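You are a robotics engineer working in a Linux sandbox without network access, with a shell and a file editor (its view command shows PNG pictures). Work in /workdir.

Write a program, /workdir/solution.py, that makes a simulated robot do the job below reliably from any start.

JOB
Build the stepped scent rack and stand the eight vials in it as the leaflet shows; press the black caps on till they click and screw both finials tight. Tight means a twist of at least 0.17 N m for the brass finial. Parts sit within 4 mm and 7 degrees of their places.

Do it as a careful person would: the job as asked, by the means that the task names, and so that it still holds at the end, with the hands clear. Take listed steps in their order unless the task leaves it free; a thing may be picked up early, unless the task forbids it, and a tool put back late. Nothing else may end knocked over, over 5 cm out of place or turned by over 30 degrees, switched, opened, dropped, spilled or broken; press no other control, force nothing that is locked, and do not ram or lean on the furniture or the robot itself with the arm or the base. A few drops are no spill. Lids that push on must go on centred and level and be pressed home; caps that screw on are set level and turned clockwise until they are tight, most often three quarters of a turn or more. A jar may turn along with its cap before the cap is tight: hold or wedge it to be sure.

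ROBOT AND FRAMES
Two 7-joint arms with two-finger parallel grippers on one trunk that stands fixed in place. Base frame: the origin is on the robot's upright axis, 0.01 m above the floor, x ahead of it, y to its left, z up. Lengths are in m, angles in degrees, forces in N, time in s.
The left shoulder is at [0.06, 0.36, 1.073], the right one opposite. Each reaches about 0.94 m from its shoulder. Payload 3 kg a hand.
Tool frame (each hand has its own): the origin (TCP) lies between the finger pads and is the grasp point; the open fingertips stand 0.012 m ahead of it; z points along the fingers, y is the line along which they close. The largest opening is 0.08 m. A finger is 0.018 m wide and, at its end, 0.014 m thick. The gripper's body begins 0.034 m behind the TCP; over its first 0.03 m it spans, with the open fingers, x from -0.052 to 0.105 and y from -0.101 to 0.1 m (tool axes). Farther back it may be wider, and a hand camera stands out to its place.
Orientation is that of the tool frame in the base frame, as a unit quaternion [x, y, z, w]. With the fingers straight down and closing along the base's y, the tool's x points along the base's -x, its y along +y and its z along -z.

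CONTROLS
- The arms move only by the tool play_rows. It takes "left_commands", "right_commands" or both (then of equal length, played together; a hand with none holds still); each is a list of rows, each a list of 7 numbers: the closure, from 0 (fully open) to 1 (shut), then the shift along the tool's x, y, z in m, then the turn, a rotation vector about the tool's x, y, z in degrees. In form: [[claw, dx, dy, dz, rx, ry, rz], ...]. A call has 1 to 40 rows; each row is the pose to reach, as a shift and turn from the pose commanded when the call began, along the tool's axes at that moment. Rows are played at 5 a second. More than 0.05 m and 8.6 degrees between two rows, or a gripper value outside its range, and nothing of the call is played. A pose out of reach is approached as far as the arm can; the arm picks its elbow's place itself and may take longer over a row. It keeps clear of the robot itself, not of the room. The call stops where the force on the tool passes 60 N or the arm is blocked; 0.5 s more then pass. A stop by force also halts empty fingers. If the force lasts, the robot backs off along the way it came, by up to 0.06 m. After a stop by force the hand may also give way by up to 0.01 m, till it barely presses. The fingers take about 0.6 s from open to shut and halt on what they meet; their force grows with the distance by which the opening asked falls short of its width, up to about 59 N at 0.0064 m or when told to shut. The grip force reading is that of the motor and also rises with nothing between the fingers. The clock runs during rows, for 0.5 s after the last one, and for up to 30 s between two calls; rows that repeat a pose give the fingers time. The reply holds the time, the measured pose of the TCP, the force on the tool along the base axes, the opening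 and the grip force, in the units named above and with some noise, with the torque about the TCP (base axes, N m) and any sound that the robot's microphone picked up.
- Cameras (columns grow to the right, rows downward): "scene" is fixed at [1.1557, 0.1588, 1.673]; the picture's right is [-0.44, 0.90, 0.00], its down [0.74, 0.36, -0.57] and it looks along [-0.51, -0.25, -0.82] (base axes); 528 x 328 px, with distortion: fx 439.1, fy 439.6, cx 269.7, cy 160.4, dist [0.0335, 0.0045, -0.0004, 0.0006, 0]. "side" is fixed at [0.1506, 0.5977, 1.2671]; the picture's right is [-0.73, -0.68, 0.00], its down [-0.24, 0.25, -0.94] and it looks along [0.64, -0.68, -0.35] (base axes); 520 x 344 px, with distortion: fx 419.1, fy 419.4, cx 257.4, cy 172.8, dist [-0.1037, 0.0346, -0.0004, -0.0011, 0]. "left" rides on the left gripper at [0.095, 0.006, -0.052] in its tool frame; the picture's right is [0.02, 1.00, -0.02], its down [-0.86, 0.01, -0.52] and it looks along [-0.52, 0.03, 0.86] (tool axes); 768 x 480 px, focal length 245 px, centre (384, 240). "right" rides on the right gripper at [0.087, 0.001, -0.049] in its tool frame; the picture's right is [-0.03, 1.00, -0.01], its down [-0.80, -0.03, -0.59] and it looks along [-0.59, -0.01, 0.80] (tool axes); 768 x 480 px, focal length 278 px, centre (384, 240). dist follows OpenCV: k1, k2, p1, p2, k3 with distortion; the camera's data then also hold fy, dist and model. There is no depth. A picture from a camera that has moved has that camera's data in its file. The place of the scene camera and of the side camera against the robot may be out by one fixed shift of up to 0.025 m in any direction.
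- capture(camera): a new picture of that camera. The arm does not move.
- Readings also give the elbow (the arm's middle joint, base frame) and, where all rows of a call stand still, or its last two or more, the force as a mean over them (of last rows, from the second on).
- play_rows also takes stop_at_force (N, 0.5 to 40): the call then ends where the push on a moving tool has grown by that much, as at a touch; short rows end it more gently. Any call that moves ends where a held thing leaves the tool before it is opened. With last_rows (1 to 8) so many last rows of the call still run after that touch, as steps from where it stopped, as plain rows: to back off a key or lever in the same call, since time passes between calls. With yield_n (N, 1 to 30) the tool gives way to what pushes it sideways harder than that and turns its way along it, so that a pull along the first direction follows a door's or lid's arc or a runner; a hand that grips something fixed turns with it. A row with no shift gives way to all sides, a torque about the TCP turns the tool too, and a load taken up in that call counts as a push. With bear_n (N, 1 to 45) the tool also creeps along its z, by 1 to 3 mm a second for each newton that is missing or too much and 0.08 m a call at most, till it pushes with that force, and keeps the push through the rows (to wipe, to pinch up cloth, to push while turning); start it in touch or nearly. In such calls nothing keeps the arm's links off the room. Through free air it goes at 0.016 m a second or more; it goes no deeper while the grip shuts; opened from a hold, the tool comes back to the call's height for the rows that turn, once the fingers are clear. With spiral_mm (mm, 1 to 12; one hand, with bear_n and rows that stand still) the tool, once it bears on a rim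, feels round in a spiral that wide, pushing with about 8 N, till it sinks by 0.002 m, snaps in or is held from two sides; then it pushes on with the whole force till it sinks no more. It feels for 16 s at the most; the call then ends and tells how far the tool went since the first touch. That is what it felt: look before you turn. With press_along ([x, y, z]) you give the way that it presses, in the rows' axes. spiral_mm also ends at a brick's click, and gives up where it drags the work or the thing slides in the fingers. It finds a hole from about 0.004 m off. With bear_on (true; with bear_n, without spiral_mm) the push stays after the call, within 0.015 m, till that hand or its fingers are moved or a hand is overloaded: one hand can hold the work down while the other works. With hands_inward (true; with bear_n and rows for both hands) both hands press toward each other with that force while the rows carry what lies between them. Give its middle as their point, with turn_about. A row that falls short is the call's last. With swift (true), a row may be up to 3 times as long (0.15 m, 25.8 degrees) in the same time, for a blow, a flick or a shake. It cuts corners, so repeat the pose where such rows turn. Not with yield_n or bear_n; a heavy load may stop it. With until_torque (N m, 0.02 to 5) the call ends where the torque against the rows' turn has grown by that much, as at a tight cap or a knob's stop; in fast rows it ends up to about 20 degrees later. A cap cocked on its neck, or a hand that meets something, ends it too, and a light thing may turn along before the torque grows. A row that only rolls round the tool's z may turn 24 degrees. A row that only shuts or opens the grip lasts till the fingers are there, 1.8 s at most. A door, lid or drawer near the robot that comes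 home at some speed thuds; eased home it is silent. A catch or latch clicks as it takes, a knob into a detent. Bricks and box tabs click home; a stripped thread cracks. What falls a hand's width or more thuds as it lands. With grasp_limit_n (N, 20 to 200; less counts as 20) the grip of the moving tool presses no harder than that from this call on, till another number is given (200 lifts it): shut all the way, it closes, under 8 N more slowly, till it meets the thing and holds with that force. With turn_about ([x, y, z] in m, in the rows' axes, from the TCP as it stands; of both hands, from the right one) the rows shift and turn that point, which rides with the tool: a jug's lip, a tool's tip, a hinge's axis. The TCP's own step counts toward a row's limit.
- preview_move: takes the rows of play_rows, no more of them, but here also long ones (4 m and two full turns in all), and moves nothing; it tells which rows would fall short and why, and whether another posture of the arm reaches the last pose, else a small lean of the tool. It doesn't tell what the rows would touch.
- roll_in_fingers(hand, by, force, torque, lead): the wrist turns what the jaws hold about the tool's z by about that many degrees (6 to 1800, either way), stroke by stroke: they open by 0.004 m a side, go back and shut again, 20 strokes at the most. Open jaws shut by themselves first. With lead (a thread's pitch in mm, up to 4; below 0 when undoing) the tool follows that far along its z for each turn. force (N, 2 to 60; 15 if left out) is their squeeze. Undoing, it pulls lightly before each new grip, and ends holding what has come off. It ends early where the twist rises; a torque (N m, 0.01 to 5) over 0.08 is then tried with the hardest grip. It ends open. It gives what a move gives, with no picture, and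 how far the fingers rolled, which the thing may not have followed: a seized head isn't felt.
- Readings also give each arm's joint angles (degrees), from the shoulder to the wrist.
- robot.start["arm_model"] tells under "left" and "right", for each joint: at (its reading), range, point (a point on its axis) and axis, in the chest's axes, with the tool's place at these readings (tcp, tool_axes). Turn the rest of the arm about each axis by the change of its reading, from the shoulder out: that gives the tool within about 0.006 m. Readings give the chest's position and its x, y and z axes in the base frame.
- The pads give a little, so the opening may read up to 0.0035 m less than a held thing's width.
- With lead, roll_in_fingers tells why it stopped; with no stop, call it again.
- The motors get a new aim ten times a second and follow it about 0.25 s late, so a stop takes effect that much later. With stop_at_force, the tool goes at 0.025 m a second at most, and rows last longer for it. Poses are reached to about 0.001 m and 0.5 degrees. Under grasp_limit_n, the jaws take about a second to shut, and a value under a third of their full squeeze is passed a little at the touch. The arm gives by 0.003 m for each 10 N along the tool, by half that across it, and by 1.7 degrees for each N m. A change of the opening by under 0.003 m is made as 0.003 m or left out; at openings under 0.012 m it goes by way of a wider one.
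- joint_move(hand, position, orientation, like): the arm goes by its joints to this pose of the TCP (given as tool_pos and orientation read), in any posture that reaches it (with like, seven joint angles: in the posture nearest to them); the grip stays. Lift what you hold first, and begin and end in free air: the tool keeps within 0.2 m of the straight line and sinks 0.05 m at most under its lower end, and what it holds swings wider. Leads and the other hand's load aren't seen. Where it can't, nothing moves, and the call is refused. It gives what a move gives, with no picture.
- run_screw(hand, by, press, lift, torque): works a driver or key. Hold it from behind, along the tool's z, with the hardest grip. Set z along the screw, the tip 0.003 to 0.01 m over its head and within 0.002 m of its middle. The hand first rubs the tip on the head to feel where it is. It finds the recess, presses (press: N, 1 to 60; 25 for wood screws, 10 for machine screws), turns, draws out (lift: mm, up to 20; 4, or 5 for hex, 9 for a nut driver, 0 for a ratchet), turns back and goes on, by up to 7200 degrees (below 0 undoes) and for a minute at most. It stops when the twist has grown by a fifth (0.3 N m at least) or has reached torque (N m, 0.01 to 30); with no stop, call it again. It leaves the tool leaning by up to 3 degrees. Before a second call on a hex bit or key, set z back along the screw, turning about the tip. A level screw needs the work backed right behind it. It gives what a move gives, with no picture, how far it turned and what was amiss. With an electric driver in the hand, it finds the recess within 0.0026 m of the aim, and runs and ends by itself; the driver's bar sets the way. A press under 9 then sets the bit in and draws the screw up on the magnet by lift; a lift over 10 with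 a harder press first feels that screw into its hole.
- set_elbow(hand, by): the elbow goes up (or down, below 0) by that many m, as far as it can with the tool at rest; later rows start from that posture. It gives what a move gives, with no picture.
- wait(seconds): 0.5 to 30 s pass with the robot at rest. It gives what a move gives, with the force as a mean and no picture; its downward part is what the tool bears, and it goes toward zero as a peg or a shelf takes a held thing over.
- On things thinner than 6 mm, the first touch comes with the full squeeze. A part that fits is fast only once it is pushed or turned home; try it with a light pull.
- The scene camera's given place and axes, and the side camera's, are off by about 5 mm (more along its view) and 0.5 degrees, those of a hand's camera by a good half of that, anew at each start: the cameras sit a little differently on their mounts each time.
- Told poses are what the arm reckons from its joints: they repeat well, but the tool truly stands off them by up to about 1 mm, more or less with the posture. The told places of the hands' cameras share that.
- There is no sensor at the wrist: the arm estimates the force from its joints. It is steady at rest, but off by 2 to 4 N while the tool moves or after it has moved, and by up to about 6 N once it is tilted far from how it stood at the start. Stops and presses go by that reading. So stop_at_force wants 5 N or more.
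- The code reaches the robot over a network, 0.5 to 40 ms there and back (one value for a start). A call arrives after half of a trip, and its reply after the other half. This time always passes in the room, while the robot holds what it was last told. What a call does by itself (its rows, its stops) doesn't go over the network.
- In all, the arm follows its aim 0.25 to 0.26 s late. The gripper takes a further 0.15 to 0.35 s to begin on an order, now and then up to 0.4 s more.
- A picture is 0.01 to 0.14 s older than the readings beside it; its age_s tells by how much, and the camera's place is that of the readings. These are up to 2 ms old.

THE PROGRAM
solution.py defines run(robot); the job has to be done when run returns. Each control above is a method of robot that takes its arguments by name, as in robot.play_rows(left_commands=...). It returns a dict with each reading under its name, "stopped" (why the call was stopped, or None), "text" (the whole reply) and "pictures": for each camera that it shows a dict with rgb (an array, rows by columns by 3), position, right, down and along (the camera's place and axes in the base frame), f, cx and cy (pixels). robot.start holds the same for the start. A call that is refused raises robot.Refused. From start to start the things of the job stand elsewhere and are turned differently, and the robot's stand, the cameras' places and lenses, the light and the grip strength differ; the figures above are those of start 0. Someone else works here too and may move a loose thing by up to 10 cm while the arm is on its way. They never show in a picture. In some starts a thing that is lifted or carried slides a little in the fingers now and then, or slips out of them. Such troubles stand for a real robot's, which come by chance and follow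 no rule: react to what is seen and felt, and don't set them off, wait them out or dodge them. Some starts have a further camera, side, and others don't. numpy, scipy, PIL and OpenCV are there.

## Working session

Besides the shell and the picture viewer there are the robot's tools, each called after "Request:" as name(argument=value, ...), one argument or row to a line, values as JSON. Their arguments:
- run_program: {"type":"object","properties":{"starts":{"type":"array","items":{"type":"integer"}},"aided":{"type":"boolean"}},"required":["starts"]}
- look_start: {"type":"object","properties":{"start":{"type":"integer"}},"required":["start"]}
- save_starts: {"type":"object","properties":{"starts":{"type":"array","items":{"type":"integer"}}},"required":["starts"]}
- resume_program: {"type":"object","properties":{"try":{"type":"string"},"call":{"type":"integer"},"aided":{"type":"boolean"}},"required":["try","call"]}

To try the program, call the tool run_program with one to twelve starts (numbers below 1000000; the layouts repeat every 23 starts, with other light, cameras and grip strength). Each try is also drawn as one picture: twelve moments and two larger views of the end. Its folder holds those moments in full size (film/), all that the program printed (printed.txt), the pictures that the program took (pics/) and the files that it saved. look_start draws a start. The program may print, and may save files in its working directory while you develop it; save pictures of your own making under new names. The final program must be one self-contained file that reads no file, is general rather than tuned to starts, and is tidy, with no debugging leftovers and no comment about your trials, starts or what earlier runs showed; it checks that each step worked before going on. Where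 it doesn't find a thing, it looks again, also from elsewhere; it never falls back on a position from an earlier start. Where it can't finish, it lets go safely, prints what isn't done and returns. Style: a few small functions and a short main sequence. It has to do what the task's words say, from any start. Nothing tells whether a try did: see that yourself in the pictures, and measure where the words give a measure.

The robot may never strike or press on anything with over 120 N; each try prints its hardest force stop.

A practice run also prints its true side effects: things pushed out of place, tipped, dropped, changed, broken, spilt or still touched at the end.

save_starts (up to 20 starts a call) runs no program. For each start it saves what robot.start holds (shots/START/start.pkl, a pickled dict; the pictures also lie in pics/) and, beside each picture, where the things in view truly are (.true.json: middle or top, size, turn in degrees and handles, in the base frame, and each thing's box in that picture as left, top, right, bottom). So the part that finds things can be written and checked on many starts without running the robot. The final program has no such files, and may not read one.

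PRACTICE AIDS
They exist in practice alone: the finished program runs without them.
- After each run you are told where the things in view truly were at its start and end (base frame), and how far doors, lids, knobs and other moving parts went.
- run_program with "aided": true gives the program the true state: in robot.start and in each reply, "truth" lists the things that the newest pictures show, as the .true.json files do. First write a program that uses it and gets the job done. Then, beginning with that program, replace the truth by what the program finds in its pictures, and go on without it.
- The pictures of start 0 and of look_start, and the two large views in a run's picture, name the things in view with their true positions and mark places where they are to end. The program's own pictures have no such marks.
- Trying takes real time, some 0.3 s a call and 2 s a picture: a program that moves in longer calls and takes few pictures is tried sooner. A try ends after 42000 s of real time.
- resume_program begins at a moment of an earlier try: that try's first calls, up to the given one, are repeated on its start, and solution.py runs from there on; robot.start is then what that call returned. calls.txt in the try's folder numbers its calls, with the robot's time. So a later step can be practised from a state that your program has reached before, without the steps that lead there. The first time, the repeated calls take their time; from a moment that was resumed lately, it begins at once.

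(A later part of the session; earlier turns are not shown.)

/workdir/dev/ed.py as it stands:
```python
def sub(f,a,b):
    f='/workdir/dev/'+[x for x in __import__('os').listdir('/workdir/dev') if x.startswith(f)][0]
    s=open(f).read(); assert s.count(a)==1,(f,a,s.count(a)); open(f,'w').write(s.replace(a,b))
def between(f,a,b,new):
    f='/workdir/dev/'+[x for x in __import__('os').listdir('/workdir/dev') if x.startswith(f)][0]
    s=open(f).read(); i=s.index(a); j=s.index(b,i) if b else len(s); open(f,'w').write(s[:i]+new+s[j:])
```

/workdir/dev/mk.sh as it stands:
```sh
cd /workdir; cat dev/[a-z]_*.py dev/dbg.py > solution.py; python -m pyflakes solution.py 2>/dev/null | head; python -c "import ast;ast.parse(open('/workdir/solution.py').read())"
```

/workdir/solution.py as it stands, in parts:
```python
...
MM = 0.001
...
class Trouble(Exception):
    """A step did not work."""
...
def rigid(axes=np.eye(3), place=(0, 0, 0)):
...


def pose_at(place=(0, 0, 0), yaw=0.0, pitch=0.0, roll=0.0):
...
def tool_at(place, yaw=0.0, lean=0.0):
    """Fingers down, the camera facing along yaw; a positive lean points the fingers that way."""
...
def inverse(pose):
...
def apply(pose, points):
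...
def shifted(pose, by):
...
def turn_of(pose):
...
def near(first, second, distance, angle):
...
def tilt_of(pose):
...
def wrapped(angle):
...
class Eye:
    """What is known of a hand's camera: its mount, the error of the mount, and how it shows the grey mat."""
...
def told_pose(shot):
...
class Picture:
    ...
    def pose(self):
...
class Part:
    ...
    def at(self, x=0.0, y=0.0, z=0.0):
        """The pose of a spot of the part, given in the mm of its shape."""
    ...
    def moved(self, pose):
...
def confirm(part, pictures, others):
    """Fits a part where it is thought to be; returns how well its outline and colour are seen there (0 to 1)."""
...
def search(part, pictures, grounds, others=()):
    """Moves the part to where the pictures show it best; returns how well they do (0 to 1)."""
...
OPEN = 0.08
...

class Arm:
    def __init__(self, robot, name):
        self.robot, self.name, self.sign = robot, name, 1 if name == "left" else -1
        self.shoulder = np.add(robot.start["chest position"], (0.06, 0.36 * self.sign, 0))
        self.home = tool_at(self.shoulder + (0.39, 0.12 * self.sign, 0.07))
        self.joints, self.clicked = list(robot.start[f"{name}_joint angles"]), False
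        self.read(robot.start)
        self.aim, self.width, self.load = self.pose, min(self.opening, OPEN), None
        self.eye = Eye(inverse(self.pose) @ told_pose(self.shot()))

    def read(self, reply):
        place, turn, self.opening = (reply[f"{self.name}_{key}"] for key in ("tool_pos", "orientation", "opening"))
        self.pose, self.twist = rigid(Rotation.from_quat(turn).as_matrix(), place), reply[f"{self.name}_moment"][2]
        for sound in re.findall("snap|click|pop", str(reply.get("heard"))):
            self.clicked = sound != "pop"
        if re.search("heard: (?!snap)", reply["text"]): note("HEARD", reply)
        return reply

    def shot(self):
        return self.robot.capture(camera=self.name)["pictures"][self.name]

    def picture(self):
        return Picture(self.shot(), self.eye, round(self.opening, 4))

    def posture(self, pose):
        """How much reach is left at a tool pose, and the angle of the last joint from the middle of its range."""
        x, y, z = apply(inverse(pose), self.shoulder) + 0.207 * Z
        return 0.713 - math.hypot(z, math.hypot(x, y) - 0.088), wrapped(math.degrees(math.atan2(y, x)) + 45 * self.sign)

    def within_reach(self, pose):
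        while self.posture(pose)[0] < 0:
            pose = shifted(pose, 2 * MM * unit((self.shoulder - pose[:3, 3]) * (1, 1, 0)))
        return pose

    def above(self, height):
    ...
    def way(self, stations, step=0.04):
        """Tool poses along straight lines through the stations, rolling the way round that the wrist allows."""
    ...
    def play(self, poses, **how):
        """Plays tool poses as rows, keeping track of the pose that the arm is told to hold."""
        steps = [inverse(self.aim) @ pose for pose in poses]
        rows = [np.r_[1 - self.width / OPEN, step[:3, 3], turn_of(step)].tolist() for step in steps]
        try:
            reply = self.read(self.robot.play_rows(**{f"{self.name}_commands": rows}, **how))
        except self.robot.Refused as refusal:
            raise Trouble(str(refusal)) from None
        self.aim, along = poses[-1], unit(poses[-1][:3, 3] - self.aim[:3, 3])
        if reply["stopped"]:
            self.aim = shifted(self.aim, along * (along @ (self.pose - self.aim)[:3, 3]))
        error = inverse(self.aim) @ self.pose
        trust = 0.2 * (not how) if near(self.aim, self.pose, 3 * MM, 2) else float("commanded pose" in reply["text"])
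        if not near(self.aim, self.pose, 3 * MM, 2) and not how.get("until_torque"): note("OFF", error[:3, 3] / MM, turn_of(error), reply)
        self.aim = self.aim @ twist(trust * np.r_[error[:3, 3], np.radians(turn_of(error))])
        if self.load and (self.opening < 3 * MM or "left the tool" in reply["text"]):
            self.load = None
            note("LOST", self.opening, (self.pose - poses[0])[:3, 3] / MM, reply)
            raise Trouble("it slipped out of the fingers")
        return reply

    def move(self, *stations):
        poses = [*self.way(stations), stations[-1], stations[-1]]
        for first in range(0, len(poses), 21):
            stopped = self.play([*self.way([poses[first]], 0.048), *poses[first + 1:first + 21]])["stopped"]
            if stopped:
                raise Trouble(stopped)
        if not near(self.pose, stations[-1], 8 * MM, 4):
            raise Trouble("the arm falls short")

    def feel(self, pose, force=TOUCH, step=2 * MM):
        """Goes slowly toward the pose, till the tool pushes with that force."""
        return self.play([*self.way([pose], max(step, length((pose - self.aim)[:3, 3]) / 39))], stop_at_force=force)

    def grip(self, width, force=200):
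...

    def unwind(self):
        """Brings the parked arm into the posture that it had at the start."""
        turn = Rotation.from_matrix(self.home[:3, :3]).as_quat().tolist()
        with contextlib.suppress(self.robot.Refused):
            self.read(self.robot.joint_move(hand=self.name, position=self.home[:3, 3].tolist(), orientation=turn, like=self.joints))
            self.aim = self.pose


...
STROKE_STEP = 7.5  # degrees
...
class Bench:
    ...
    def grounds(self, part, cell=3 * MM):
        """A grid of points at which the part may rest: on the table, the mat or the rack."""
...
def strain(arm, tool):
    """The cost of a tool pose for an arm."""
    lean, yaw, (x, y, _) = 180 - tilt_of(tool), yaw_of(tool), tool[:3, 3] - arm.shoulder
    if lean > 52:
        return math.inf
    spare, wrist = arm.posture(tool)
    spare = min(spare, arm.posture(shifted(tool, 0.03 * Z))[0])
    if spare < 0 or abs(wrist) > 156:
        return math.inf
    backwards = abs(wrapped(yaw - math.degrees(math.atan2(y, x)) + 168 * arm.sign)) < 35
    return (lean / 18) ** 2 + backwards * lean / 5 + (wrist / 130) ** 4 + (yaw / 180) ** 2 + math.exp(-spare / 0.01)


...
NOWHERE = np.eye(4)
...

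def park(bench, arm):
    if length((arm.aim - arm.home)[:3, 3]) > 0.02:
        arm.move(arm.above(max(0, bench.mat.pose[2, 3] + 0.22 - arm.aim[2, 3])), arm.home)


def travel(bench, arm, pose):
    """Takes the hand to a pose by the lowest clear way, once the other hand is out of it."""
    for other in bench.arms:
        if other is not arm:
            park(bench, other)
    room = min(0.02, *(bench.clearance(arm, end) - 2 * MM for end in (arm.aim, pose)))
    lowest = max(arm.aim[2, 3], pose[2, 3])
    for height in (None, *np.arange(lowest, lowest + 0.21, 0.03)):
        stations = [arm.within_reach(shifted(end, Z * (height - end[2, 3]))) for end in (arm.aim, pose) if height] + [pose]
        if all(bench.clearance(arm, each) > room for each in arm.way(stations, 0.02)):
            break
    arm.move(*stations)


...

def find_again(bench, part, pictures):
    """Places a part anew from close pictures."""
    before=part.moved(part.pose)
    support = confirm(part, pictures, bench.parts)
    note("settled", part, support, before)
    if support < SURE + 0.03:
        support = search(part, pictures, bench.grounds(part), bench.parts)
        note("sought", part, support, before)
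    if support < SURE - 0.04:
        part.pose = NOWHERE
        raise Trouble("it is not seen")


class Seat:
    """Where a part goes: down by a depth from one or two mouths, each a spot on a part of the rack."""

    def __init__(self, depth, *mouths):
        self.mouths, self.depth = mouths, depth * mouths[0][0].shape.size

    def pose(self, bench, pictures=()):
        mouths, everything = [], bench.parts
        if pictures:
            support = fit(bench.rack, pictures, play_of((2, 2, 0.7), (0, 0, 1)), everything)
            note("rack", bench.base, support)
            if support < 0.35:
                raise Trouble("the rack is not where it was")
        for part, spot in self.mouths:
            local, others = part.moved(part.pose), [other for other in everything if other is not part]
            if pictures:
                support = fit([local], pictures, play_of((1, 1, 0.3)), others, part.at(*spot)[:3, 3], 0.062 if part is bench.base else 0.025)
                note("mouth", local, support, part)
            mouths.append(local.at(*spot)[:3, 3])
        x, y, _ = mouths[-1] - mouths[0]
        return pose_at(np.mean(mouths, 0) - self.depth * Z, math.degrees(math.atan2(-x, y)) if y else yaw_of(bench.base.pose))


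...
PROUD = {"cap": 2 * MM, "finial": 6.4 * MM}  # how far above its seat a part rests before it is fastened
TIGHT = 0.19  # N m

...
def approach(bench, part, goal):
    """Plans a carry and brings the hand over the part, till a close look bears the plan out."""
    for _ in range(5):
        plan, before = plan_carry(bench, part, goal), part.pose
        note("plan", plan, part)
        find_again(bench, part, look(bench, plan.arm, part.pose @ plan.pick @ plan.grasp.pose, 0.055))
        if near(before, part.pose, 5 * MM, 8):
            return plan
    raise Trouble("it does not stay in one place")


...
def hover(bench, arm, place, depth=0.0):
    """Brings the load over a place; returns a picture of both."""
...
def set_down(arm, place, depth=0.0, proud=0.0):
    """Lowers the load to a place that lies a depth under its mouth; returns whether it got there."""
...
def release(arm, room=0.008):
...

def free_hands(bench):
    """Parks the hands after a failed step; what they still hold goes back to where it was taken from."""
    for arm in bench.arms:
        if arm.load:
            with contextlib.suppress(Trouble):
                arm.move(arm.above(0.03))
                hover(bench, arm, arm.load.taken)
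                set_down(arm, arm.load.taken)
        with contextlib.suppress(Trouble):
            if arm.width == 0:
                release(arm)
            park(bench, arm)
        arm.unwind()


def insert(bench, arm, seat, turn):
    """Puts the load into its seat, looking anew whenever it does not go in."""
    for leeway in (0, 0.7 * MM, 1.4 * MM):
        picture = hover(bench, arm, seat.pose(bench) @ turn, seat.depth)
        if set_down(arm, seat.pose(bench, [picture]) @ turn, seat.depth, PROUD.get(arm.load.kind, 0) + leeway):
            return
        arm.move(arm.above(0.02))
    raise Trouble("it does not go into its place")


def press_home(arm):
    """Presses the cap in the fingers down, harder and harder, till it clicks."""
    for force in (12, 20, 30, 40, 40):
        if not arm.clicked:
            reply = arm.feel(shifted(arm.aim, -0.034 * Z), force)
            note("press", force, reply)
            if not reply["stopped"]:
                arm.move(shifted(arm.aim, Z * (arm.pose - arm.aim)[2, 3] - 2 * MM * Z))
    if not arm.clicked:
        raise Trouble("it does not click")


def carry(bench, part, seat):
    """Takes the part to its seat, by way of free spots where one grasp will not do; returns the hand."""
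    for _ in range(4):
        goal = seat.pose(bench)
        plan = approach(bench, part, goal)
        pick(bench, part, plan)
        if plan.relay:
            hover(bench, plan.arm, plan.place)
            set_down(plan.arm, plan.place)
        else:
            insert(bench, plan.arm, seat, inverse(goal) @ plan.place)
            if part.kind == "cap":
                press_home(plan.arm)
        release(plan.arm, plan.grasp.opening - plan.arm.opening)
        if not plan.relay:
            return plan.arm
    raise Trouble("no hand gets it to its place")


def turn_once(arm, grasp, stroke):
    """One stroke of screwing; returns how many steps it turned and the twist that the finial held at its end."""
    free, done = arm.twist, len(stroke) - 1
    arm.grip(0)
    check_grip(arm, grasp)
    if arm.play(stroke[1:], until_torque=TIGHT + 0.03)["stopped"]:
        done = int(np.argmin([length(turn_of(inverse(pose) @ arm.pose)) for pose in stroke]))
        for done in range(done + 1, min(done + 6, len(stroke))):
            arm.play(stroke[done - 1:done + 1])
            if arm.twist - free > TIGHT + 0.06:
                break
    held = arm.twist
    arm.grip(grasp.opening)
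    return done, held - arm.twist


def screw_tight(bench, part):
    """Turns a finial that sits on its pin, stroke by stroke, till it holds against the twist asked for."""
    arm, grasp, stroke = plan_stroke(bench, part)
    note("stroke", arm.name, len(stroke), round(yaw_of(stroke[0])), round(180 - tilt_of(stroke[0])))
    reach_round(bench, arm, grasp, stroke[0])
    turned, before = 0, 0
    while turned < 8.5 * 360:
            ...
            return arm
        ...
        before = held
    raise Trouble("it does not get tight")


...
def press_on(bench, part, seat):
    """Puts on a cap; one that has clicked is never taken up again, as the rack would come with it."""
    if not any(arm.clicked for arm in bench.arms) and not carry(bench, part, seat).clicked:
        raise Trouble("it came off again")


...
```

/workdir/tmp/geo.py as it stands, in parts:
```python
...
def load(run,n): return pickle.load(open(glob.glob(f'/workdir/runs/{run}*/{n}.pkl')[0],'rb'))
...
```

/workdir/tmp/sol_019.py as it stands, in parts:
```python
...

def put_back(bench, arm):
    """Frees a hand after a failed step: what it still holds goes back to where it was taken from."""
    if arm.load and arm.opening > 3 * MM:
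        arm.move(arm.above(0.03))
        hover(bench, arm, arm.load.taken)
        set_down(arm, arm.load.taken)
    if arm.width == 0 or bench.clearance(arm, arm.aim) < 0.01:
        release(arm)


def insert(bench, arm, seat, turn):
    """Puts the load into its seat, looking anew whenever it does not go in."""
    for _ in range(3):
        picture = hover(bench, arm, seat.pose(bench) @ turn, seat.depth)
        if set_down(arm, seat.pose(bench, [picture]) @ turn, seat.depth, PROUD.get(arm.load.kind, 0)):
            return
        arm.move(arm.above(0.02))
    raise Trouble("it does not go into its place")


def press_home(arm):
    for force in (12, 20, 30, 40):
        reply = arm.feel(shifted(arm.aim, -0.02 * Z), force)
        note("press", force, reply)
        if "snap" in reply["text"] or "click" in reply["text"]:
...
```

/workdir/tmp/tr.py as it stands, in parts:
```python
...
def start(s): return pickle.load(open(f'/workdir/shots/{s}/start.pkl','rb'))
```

```bash
cd /workdir; python - <<'E'
import sys; sys.path.insert(0,'dev')
from ed import *
between('e_','class Arm:','    def shot(','''class Arm:
    def __init__(self, robot, name):
        self.robot, self.name, self.sign = robot, name, 1 if name == "left" else -1
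        self.shoulder = np.add(robot.start["chest position"], (0.06, 0.36 * self.sign, 0))
        self.home = tool_at(self.shoulder + (0.39, 0.12 * self.sign, 0.07))
        self.read(robot.start)
        self.aim, self.width, self.load, self.clicked = self.pose, min(self.opening, OPEN), None, False
        self.easy_joints, self.eye = self.joints, Eye(inverse(self.pose) @ told_pose(self.shot()))

    def read(self, reply):
        keys = "tool_pos", "orientation", "opening", "wrist_force", "moment", "joint angles"
        place, turn, self.opening, force, moment, self.joints = (reply[f"{self.name}_{key}"] for key in keys)
        self.pose, self.force, self.twist = rigid(Rotation.from_quat(turn).as_matrix(), place), np.array(force), moment[2]
        for sound in re.findall("snap|click|pop", str(reply.get("heard"))):
            self.clicked = sound != "pop"
        if re.search("heard: (?!snap)", reply["text"]): note("HEARD", reply)
        return reply

''')
between('e_','    def posture(','    def within_reach(','''    def posture(self, pose):
        """At a tool pose: the reach left, the last joint's angle from the middle of its range, and the wrist's bend."""
        x, y, z = apply(inverse(pose), self.shoulder) + 0.207 * Z
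        aside = math.hypot(x, y) - 0.088
        span = math.hypot(z, aside)
        bend = math.degrees(math.atan2(aside, -z) - math.acos(min(1, (span + 0.0475 / span) / 0.786))) - 12
        return 0.713 - span, wrapped(math.degrees(math.atan2(y, x)) + 45 * self.sign), bend

''')
between('e_','        trust = 0.2','        self.aim = self.aim @ twist','''        if "now the measured" in reply["text"]:
            trust = 1.0
        else:
            trust = 0.0 if how or "out of reach" in reply["text"] else 0.2 if near(self.aim, self.pose, 3 * MM, 2) else 0.8
        if not near(self.aim, self.pose, 3 * MM, 2) and not how: note("OFF", error[:3, 3] / MM, turn_of(error), reply)
''')
between('e_','    def move(','    def feel(','''    def move(self, *stations):
        poses = [*self.way(stations), stations[-1], stations[-1]]
        for first in range(0, len(poses), 21):
            stopped = self.play([*self.way([poses[first]], 0.048), *poses[first + 1:first + 21]])["stopped"]
            if not stopped and not near(self.pose, self.aim, 8 * MM, 4):
                note("JOINTS", self.joints)
                stopped = self.play([*self.way([self.pose]), self.pose])["stopped"] or "the arm falls short"
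            if stopped:
                raise Trouble(stopped)

''')
between('e_','    def unwind(',None,'''    def is_wound(self):
        """Whether the shoulder or the forearm has wound itself toward the end of its range."""
        return max(abs(self.joints[0]), abs(self.joints[2]), abs(self.joints[4]) - 20) > 110

    def unwind(self):
        """Brings the parked arm into the posture that it had at first."""
        place, turn = self.home[:3, 3].tolist(), Rotation.from_matrix(self.home[:3, :3]).as_quat().tolist()
        with contextlib.suppress(self.robot.Refused):
            self.read(self.robot.joint_move(hand=self.name, position=place, orientation=turn, like=list(self.easy_joints)))
            self.aim = self.pose


''')
sub('f_','''    spare, wrist = arm.posture(tool)
''','''    spare, wrist, bend = arm.posture(tool)
''')
sub('f_','if spare < 0 or abs(wrist) > 156:','if spare < 0 or abs(wrist) > 156 or bend < -27:')
between('g_','def park(','def travel(','''def park(bench, arm):
    if not near(arm.aim, arm.home, 0.02, 10):
        arm.move(arm.above(max(0, bench.mat.pose[2, 3] + 0.25 - arm.aim[2, 3])))
        with contextlib.suppress(Trouble):
            arm.move(arm.home)
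        if max(abs(np.array(arm.joints)[[0, 2, 4]])) > 45: note("PARKED", arm.name, np.round(arm.joints))
        arm.unwind()


''')
between('g_','def find_again(','class Seat:','''def find_again(bench, part, pictures):
    """Places a part anew from close pictures."""
    before=part.moved(part.pose)
    support, least = confirm(part, pictures, bench.parts), {"cap": 0.66, "finial": 0.58}.get(part.kind, 0.5)
    note("settled", part, support, before)
    if support < least + 0.1:
        elsewhere = copy.copy(part)
        better = search(elsewhere, pictures, bench.grounds(part), [other for other in bench.parts if other is not part])
        note("sought", elsewhere, better, before)
        support, part.pose = max((support, part.pose), (better - 0.03, elsewhere.pose), key=first_of)
    if support < least:
        part.pose = NOWHERE
        raise Trouble("it is not seen")


''')
sub('g_','''        if near(before, part.pose, 5 * MM, 8):
''','''        if plan.arm.is_wound() and turn < 2:
            note("WOUND", plan.arm.name, np.round(plan.arm.joints))
            park(bench, plan.arm)
        elif near(before, part.pose, 5 * MM, 8):
''')
sub('g_','''    for _ in range(5):
        plan, before''','''    for turn in range(6):
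        plan, before''')
between('g_','def free_hands(','def insert(','''def put_back(bench, arm):
    """Sets what a hand still holds down where it was taken from."""
    for unwind in (False, True):
        with contextlib.suppress(Trouble):
            if arm.load:
                arm.move(arm.above(0.03))
                if unwind:
                    park(bench, arm)
                hover(bench, arm, arm.load.taken)
                set_down(arm, arm.load.taken)
            return


def free_hands(bench):
    """Empties and parks the hands after a failed step."""
    for arm in bench.arms:
        put_back(bench, arm)
        with contextlib.suppress(Trouble):
            if arm.width == 0 and arm.opening > 3 * MM:
                release(arm)
            park(bench, arm)


''')
between('g_','def press_home(','def carry(','''def press_home(arm, cap):
    """Presses on a cap with the shut fingertips, straight down and harder and harder, till it clicks."""
    tip = np.clip(20 * -arm.aim[2, 0], -6, 6) * MM * X + 12 * MM * Z
    tool = rigid(arm.aim[:3, :3], cap.at(z=15)[:3, 3]) @ pose_at(-tip)
    arm.grip(0)
    arm.move(shifted(tool, 4 * MM * Z))
    free = arm.force
    arm.feel(shifted(tool, -8 * MM * Z))
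    touch = arm.aim
    note("top", (arm.pose - tool)[:3, 3] / MM)
    for force in (14, 24, 33, 41, 47, 51, 53):
        if not arm.clicked:
            step = np.clip((arm.force - free - force * Z) * (0.12, 0.12, 0.35), -5, 5) * MM
            arm.play([shifted(arm.aim, share * step) for share in (0.5, 1, 1, 1)], grasp_limit_n=200)
            note("press", force, arm.force - free, (arm.pose - tool)[:3, 3] / MM, (arm.aim - tool)[:3, 3] / MM, "snap" * arm.clicked)
    arm.move(touch, shifted(touch, 0.02 * Z))


''')
sub('g_','''            if part.kind == "cap":
                press_home(plan.arm)
''','')
sub('g_','''    if not any(arm.clicked for arm in bench.arms) and not carry(bench, part, seat).clicked:
        raise Trouble("it came off again")
''','''    if not any(arm.clicked for arm in bench.arms):
        arm = carry(bench, part, seat)
        press_home(arm, part)
        if not arm.clicked:
            raise Trouble("it does not click")
''')
sub('g_','def turn_once(arm, grasp, stroke):','def turn_once(arm, grasp, stroke, wanted=TIGHT):')
sub('g_','until_torque=TIGHT + 0.03','until_torque=wanted + 0.03')
sub('g_','free > TIGHT + 0.06','free > wanted + 0.06')
between('g_','    turned, before = 0, 0','    raise Trouble("it does not get tight")','''    turned, proofs = 0, 0
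    while turned < 9 * 360:
        steps, held = turn_once(arm, grasp, stroke, FIRM if proofs > 1 else TIGHT)
        turned += max(steps, 4) * STROKE_STEP
        if steps < len(stroke) - 1 or held > 0.1: note("twist", turned, steps, round(held, 2), "torque")
        if held > FIRM + 0.05 or proofs > 1:
            arm.move(arm.above(0.035))
            return arm
        arm.play(stroke[steps::-1])
        proofs = proofs + 1 if held > TIGHT else 0
''')
sub('g_','def turn_once(arm, grasp, stroke, wanted=TIGHT):','def turn_once(arm, grasp, stroke, wanted):')
sub('g_','TIGHT = 0.19  # N m','TIGHT, FIRM = 0.19, 0.3  # N m; the twist is read with noise, so a low reading has to be repeated')
E
cat > dev/x5.py <<'E'
def note(*a): print(*a)
def run(robot):
    np.set_printoptions(precision=1,suppress=True)
    name="right" if robot.start["right_opening"]<.02 else "left"
    arm=Arm(robot,name); arm.width=0
    lean=np.radians(180-tilt_of(arm.pose))
    cap=Part('cap','black',pose_at(apply(arm.pose,7*MM*Z)-Z*MM*(2.4+5*np.cos(lean)+9*np.sin(lean))),.97)
    release(arm,.01); press_home(arm,cap); print((arm.pose-arm.aim)[:3,3]/MM)
E
cat dev/[a-z]_*.py dev/x5.py > solution.py; grep -n "^42[0-9]/" runs/023_start16/printed.txt | cut -c1-80
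```

```text
214:421/115 lower 0 [ 0.8 -0.1  0.5] 
215:422/115 grip 14.4 15.6
216:425/116 held black cap 0.83 d[-0.1 -0.1 -0.2] r[ 0.  0. -0.]
217:425/116 rack walnut base 0.68 [838.2 -31.8 834.9] yaw 5.0 tilt 0
218:425/116 mouth oak side 0.70 d[-0.4 -0.5 -0.3] r[0. 0. 0.]
219:427/116 lower 0 [0.1 0.4 5.3] touch
220:428/116 press 12 touch
221:429/116 press 20 touch
```

Request:
resume_program(
  try="021_start9",
  call=121,
)

```text
start 9: the program ran to its end; ended at 218 s after 12 calls; force stops 0; side effects: none; picture: runs/024_start9/film.png
truly, at the start (base frame, m): stepped side middle [0.72, -0.127, 0.886], turned 90.0 degrees; stepped side middle [0.711, -0.101, 0.886], turned 95.0 degrees; three well rail middle [0.702, -0.502, 0.848], turned -85.0 degrees; red essence vial middle [0.823, -0.044, 0.838], turned 90.0 degrees; green essence vial middle [0.596, 0.033, 0.859], turned 153.0 degrees; blue essence vial middle [0.755, -0.035, 0.859], turned 60.0 degrees; three well rail middle [0.587, -0.539, 0.845], turned -79.0 degrees; yellow essence vial middle [0.6, -0.05, 0.859], turned 10.0 degrees; pink essence vial middle [0.606, -0.01, 0.859], turned -12.0 degrees; teal essence vial middle [0.696, 0.0, 0.859], turned -85.0 degrees; two well rail middle [0.768, -0.525, 0.848], turned 91.0 degrees; purple essence vial middle [0.658, -0.054, 0.859], turned -95.0 degrees; orange essence vial middle [0.762, 0.05, 0.859], turned 97.0 degrees; black pin cap middle [0.584, -0.145, 0.842], turned 180.0 degrees; black pin cap middle [0.603, -0.319, 0.842], turned -90.0 degrees; black pin cap middle [0.626, -0.161, 0.842], turned -81.0 degrees
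truly, at the end (base frame, m): stepped side middle [0.724, -0.194, 0.891], turned -90.0 degrees; stepped side middle [0.726, -0.367, 0.891], turned -90.0 degrees; three well rail middle [0.687, -0.28, 0.874], turned -89.0 degrees; red essence vial middle [0.823, -0.044, 0.838], turned 90.0 degrees; green essence vial middle [0.596, 0.033, 0.859], turned 153.0 degrees; blue essence vial middle [0.755, -0.035, 0.859], turned 60.0 degrees; three well rail middle [0.725, -0.28, 0.901], turned -90.0 degrees; yellow essence vial middle [0.6, -0.05, 0.859], turned 10.0 degrees; pink essence vial middle [0.606, -0.01, 0.859], turned -12.0 degrees; teal essence vial middle [0.696, 0.0, 0.859], turned -85.0 degrees; two well rail middle [0.768, -0.525, 0.848], turned 91.0 degrees; purple essence vial middle [0.659, -0.054, 0.859], turned -95.0 degrees; orange essence vial middle [0.763, 0.05, 0.859], turned 97.0 degrees; black pin cap middle [0.584, -0.145, 0.842], turned 180.0 degrees; black pin cap middle [0.603, -0.319, 0.842], turned -90.0 degrees; black pin cap middle [0.626, -0.161, 0.842], turned -81.0 degrees
top [-0.3  0.2 -0.6]
press 14 [-0.2  0.7  9.7] [ 0.7  0.3 -1. ] [ 0.3  0.1 -5.2] 
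press 24 [-1.8  0.3 16. ] [ 1.2  0.2 -1.1] [  0.2   0.2 -10.2] 
press 33 [-4.3  0.  24.7] [ 1.4  0.5 -1.3] [  0.    0.2 -15.2] 
press 41 [-5.   0.2 33.1] [ 1.6  0.3 -1.6] [ -0.5   0.2 -20.2] 
press 47 [-3.6  0.  41.2] [ 1.6  0.6 -2.6] [ -1.1   0.3 -25. ] snap
[-0.4  0.5 -0.3]
```

```bash
cd /workdir && bash dev/mk.sh && wc -l dev/[a-z]_*.py solution.py
```

```text
    97 dev/a_geometry.py
   198 dev/b_shapes.py
   217 dev/c_vision.py
   143 dev/d_search.py
   111 dev/e_arm.py
   176 dev/f_plan.py
   429 dev/g_job.py
  1420 solution.py
  2791 total
```

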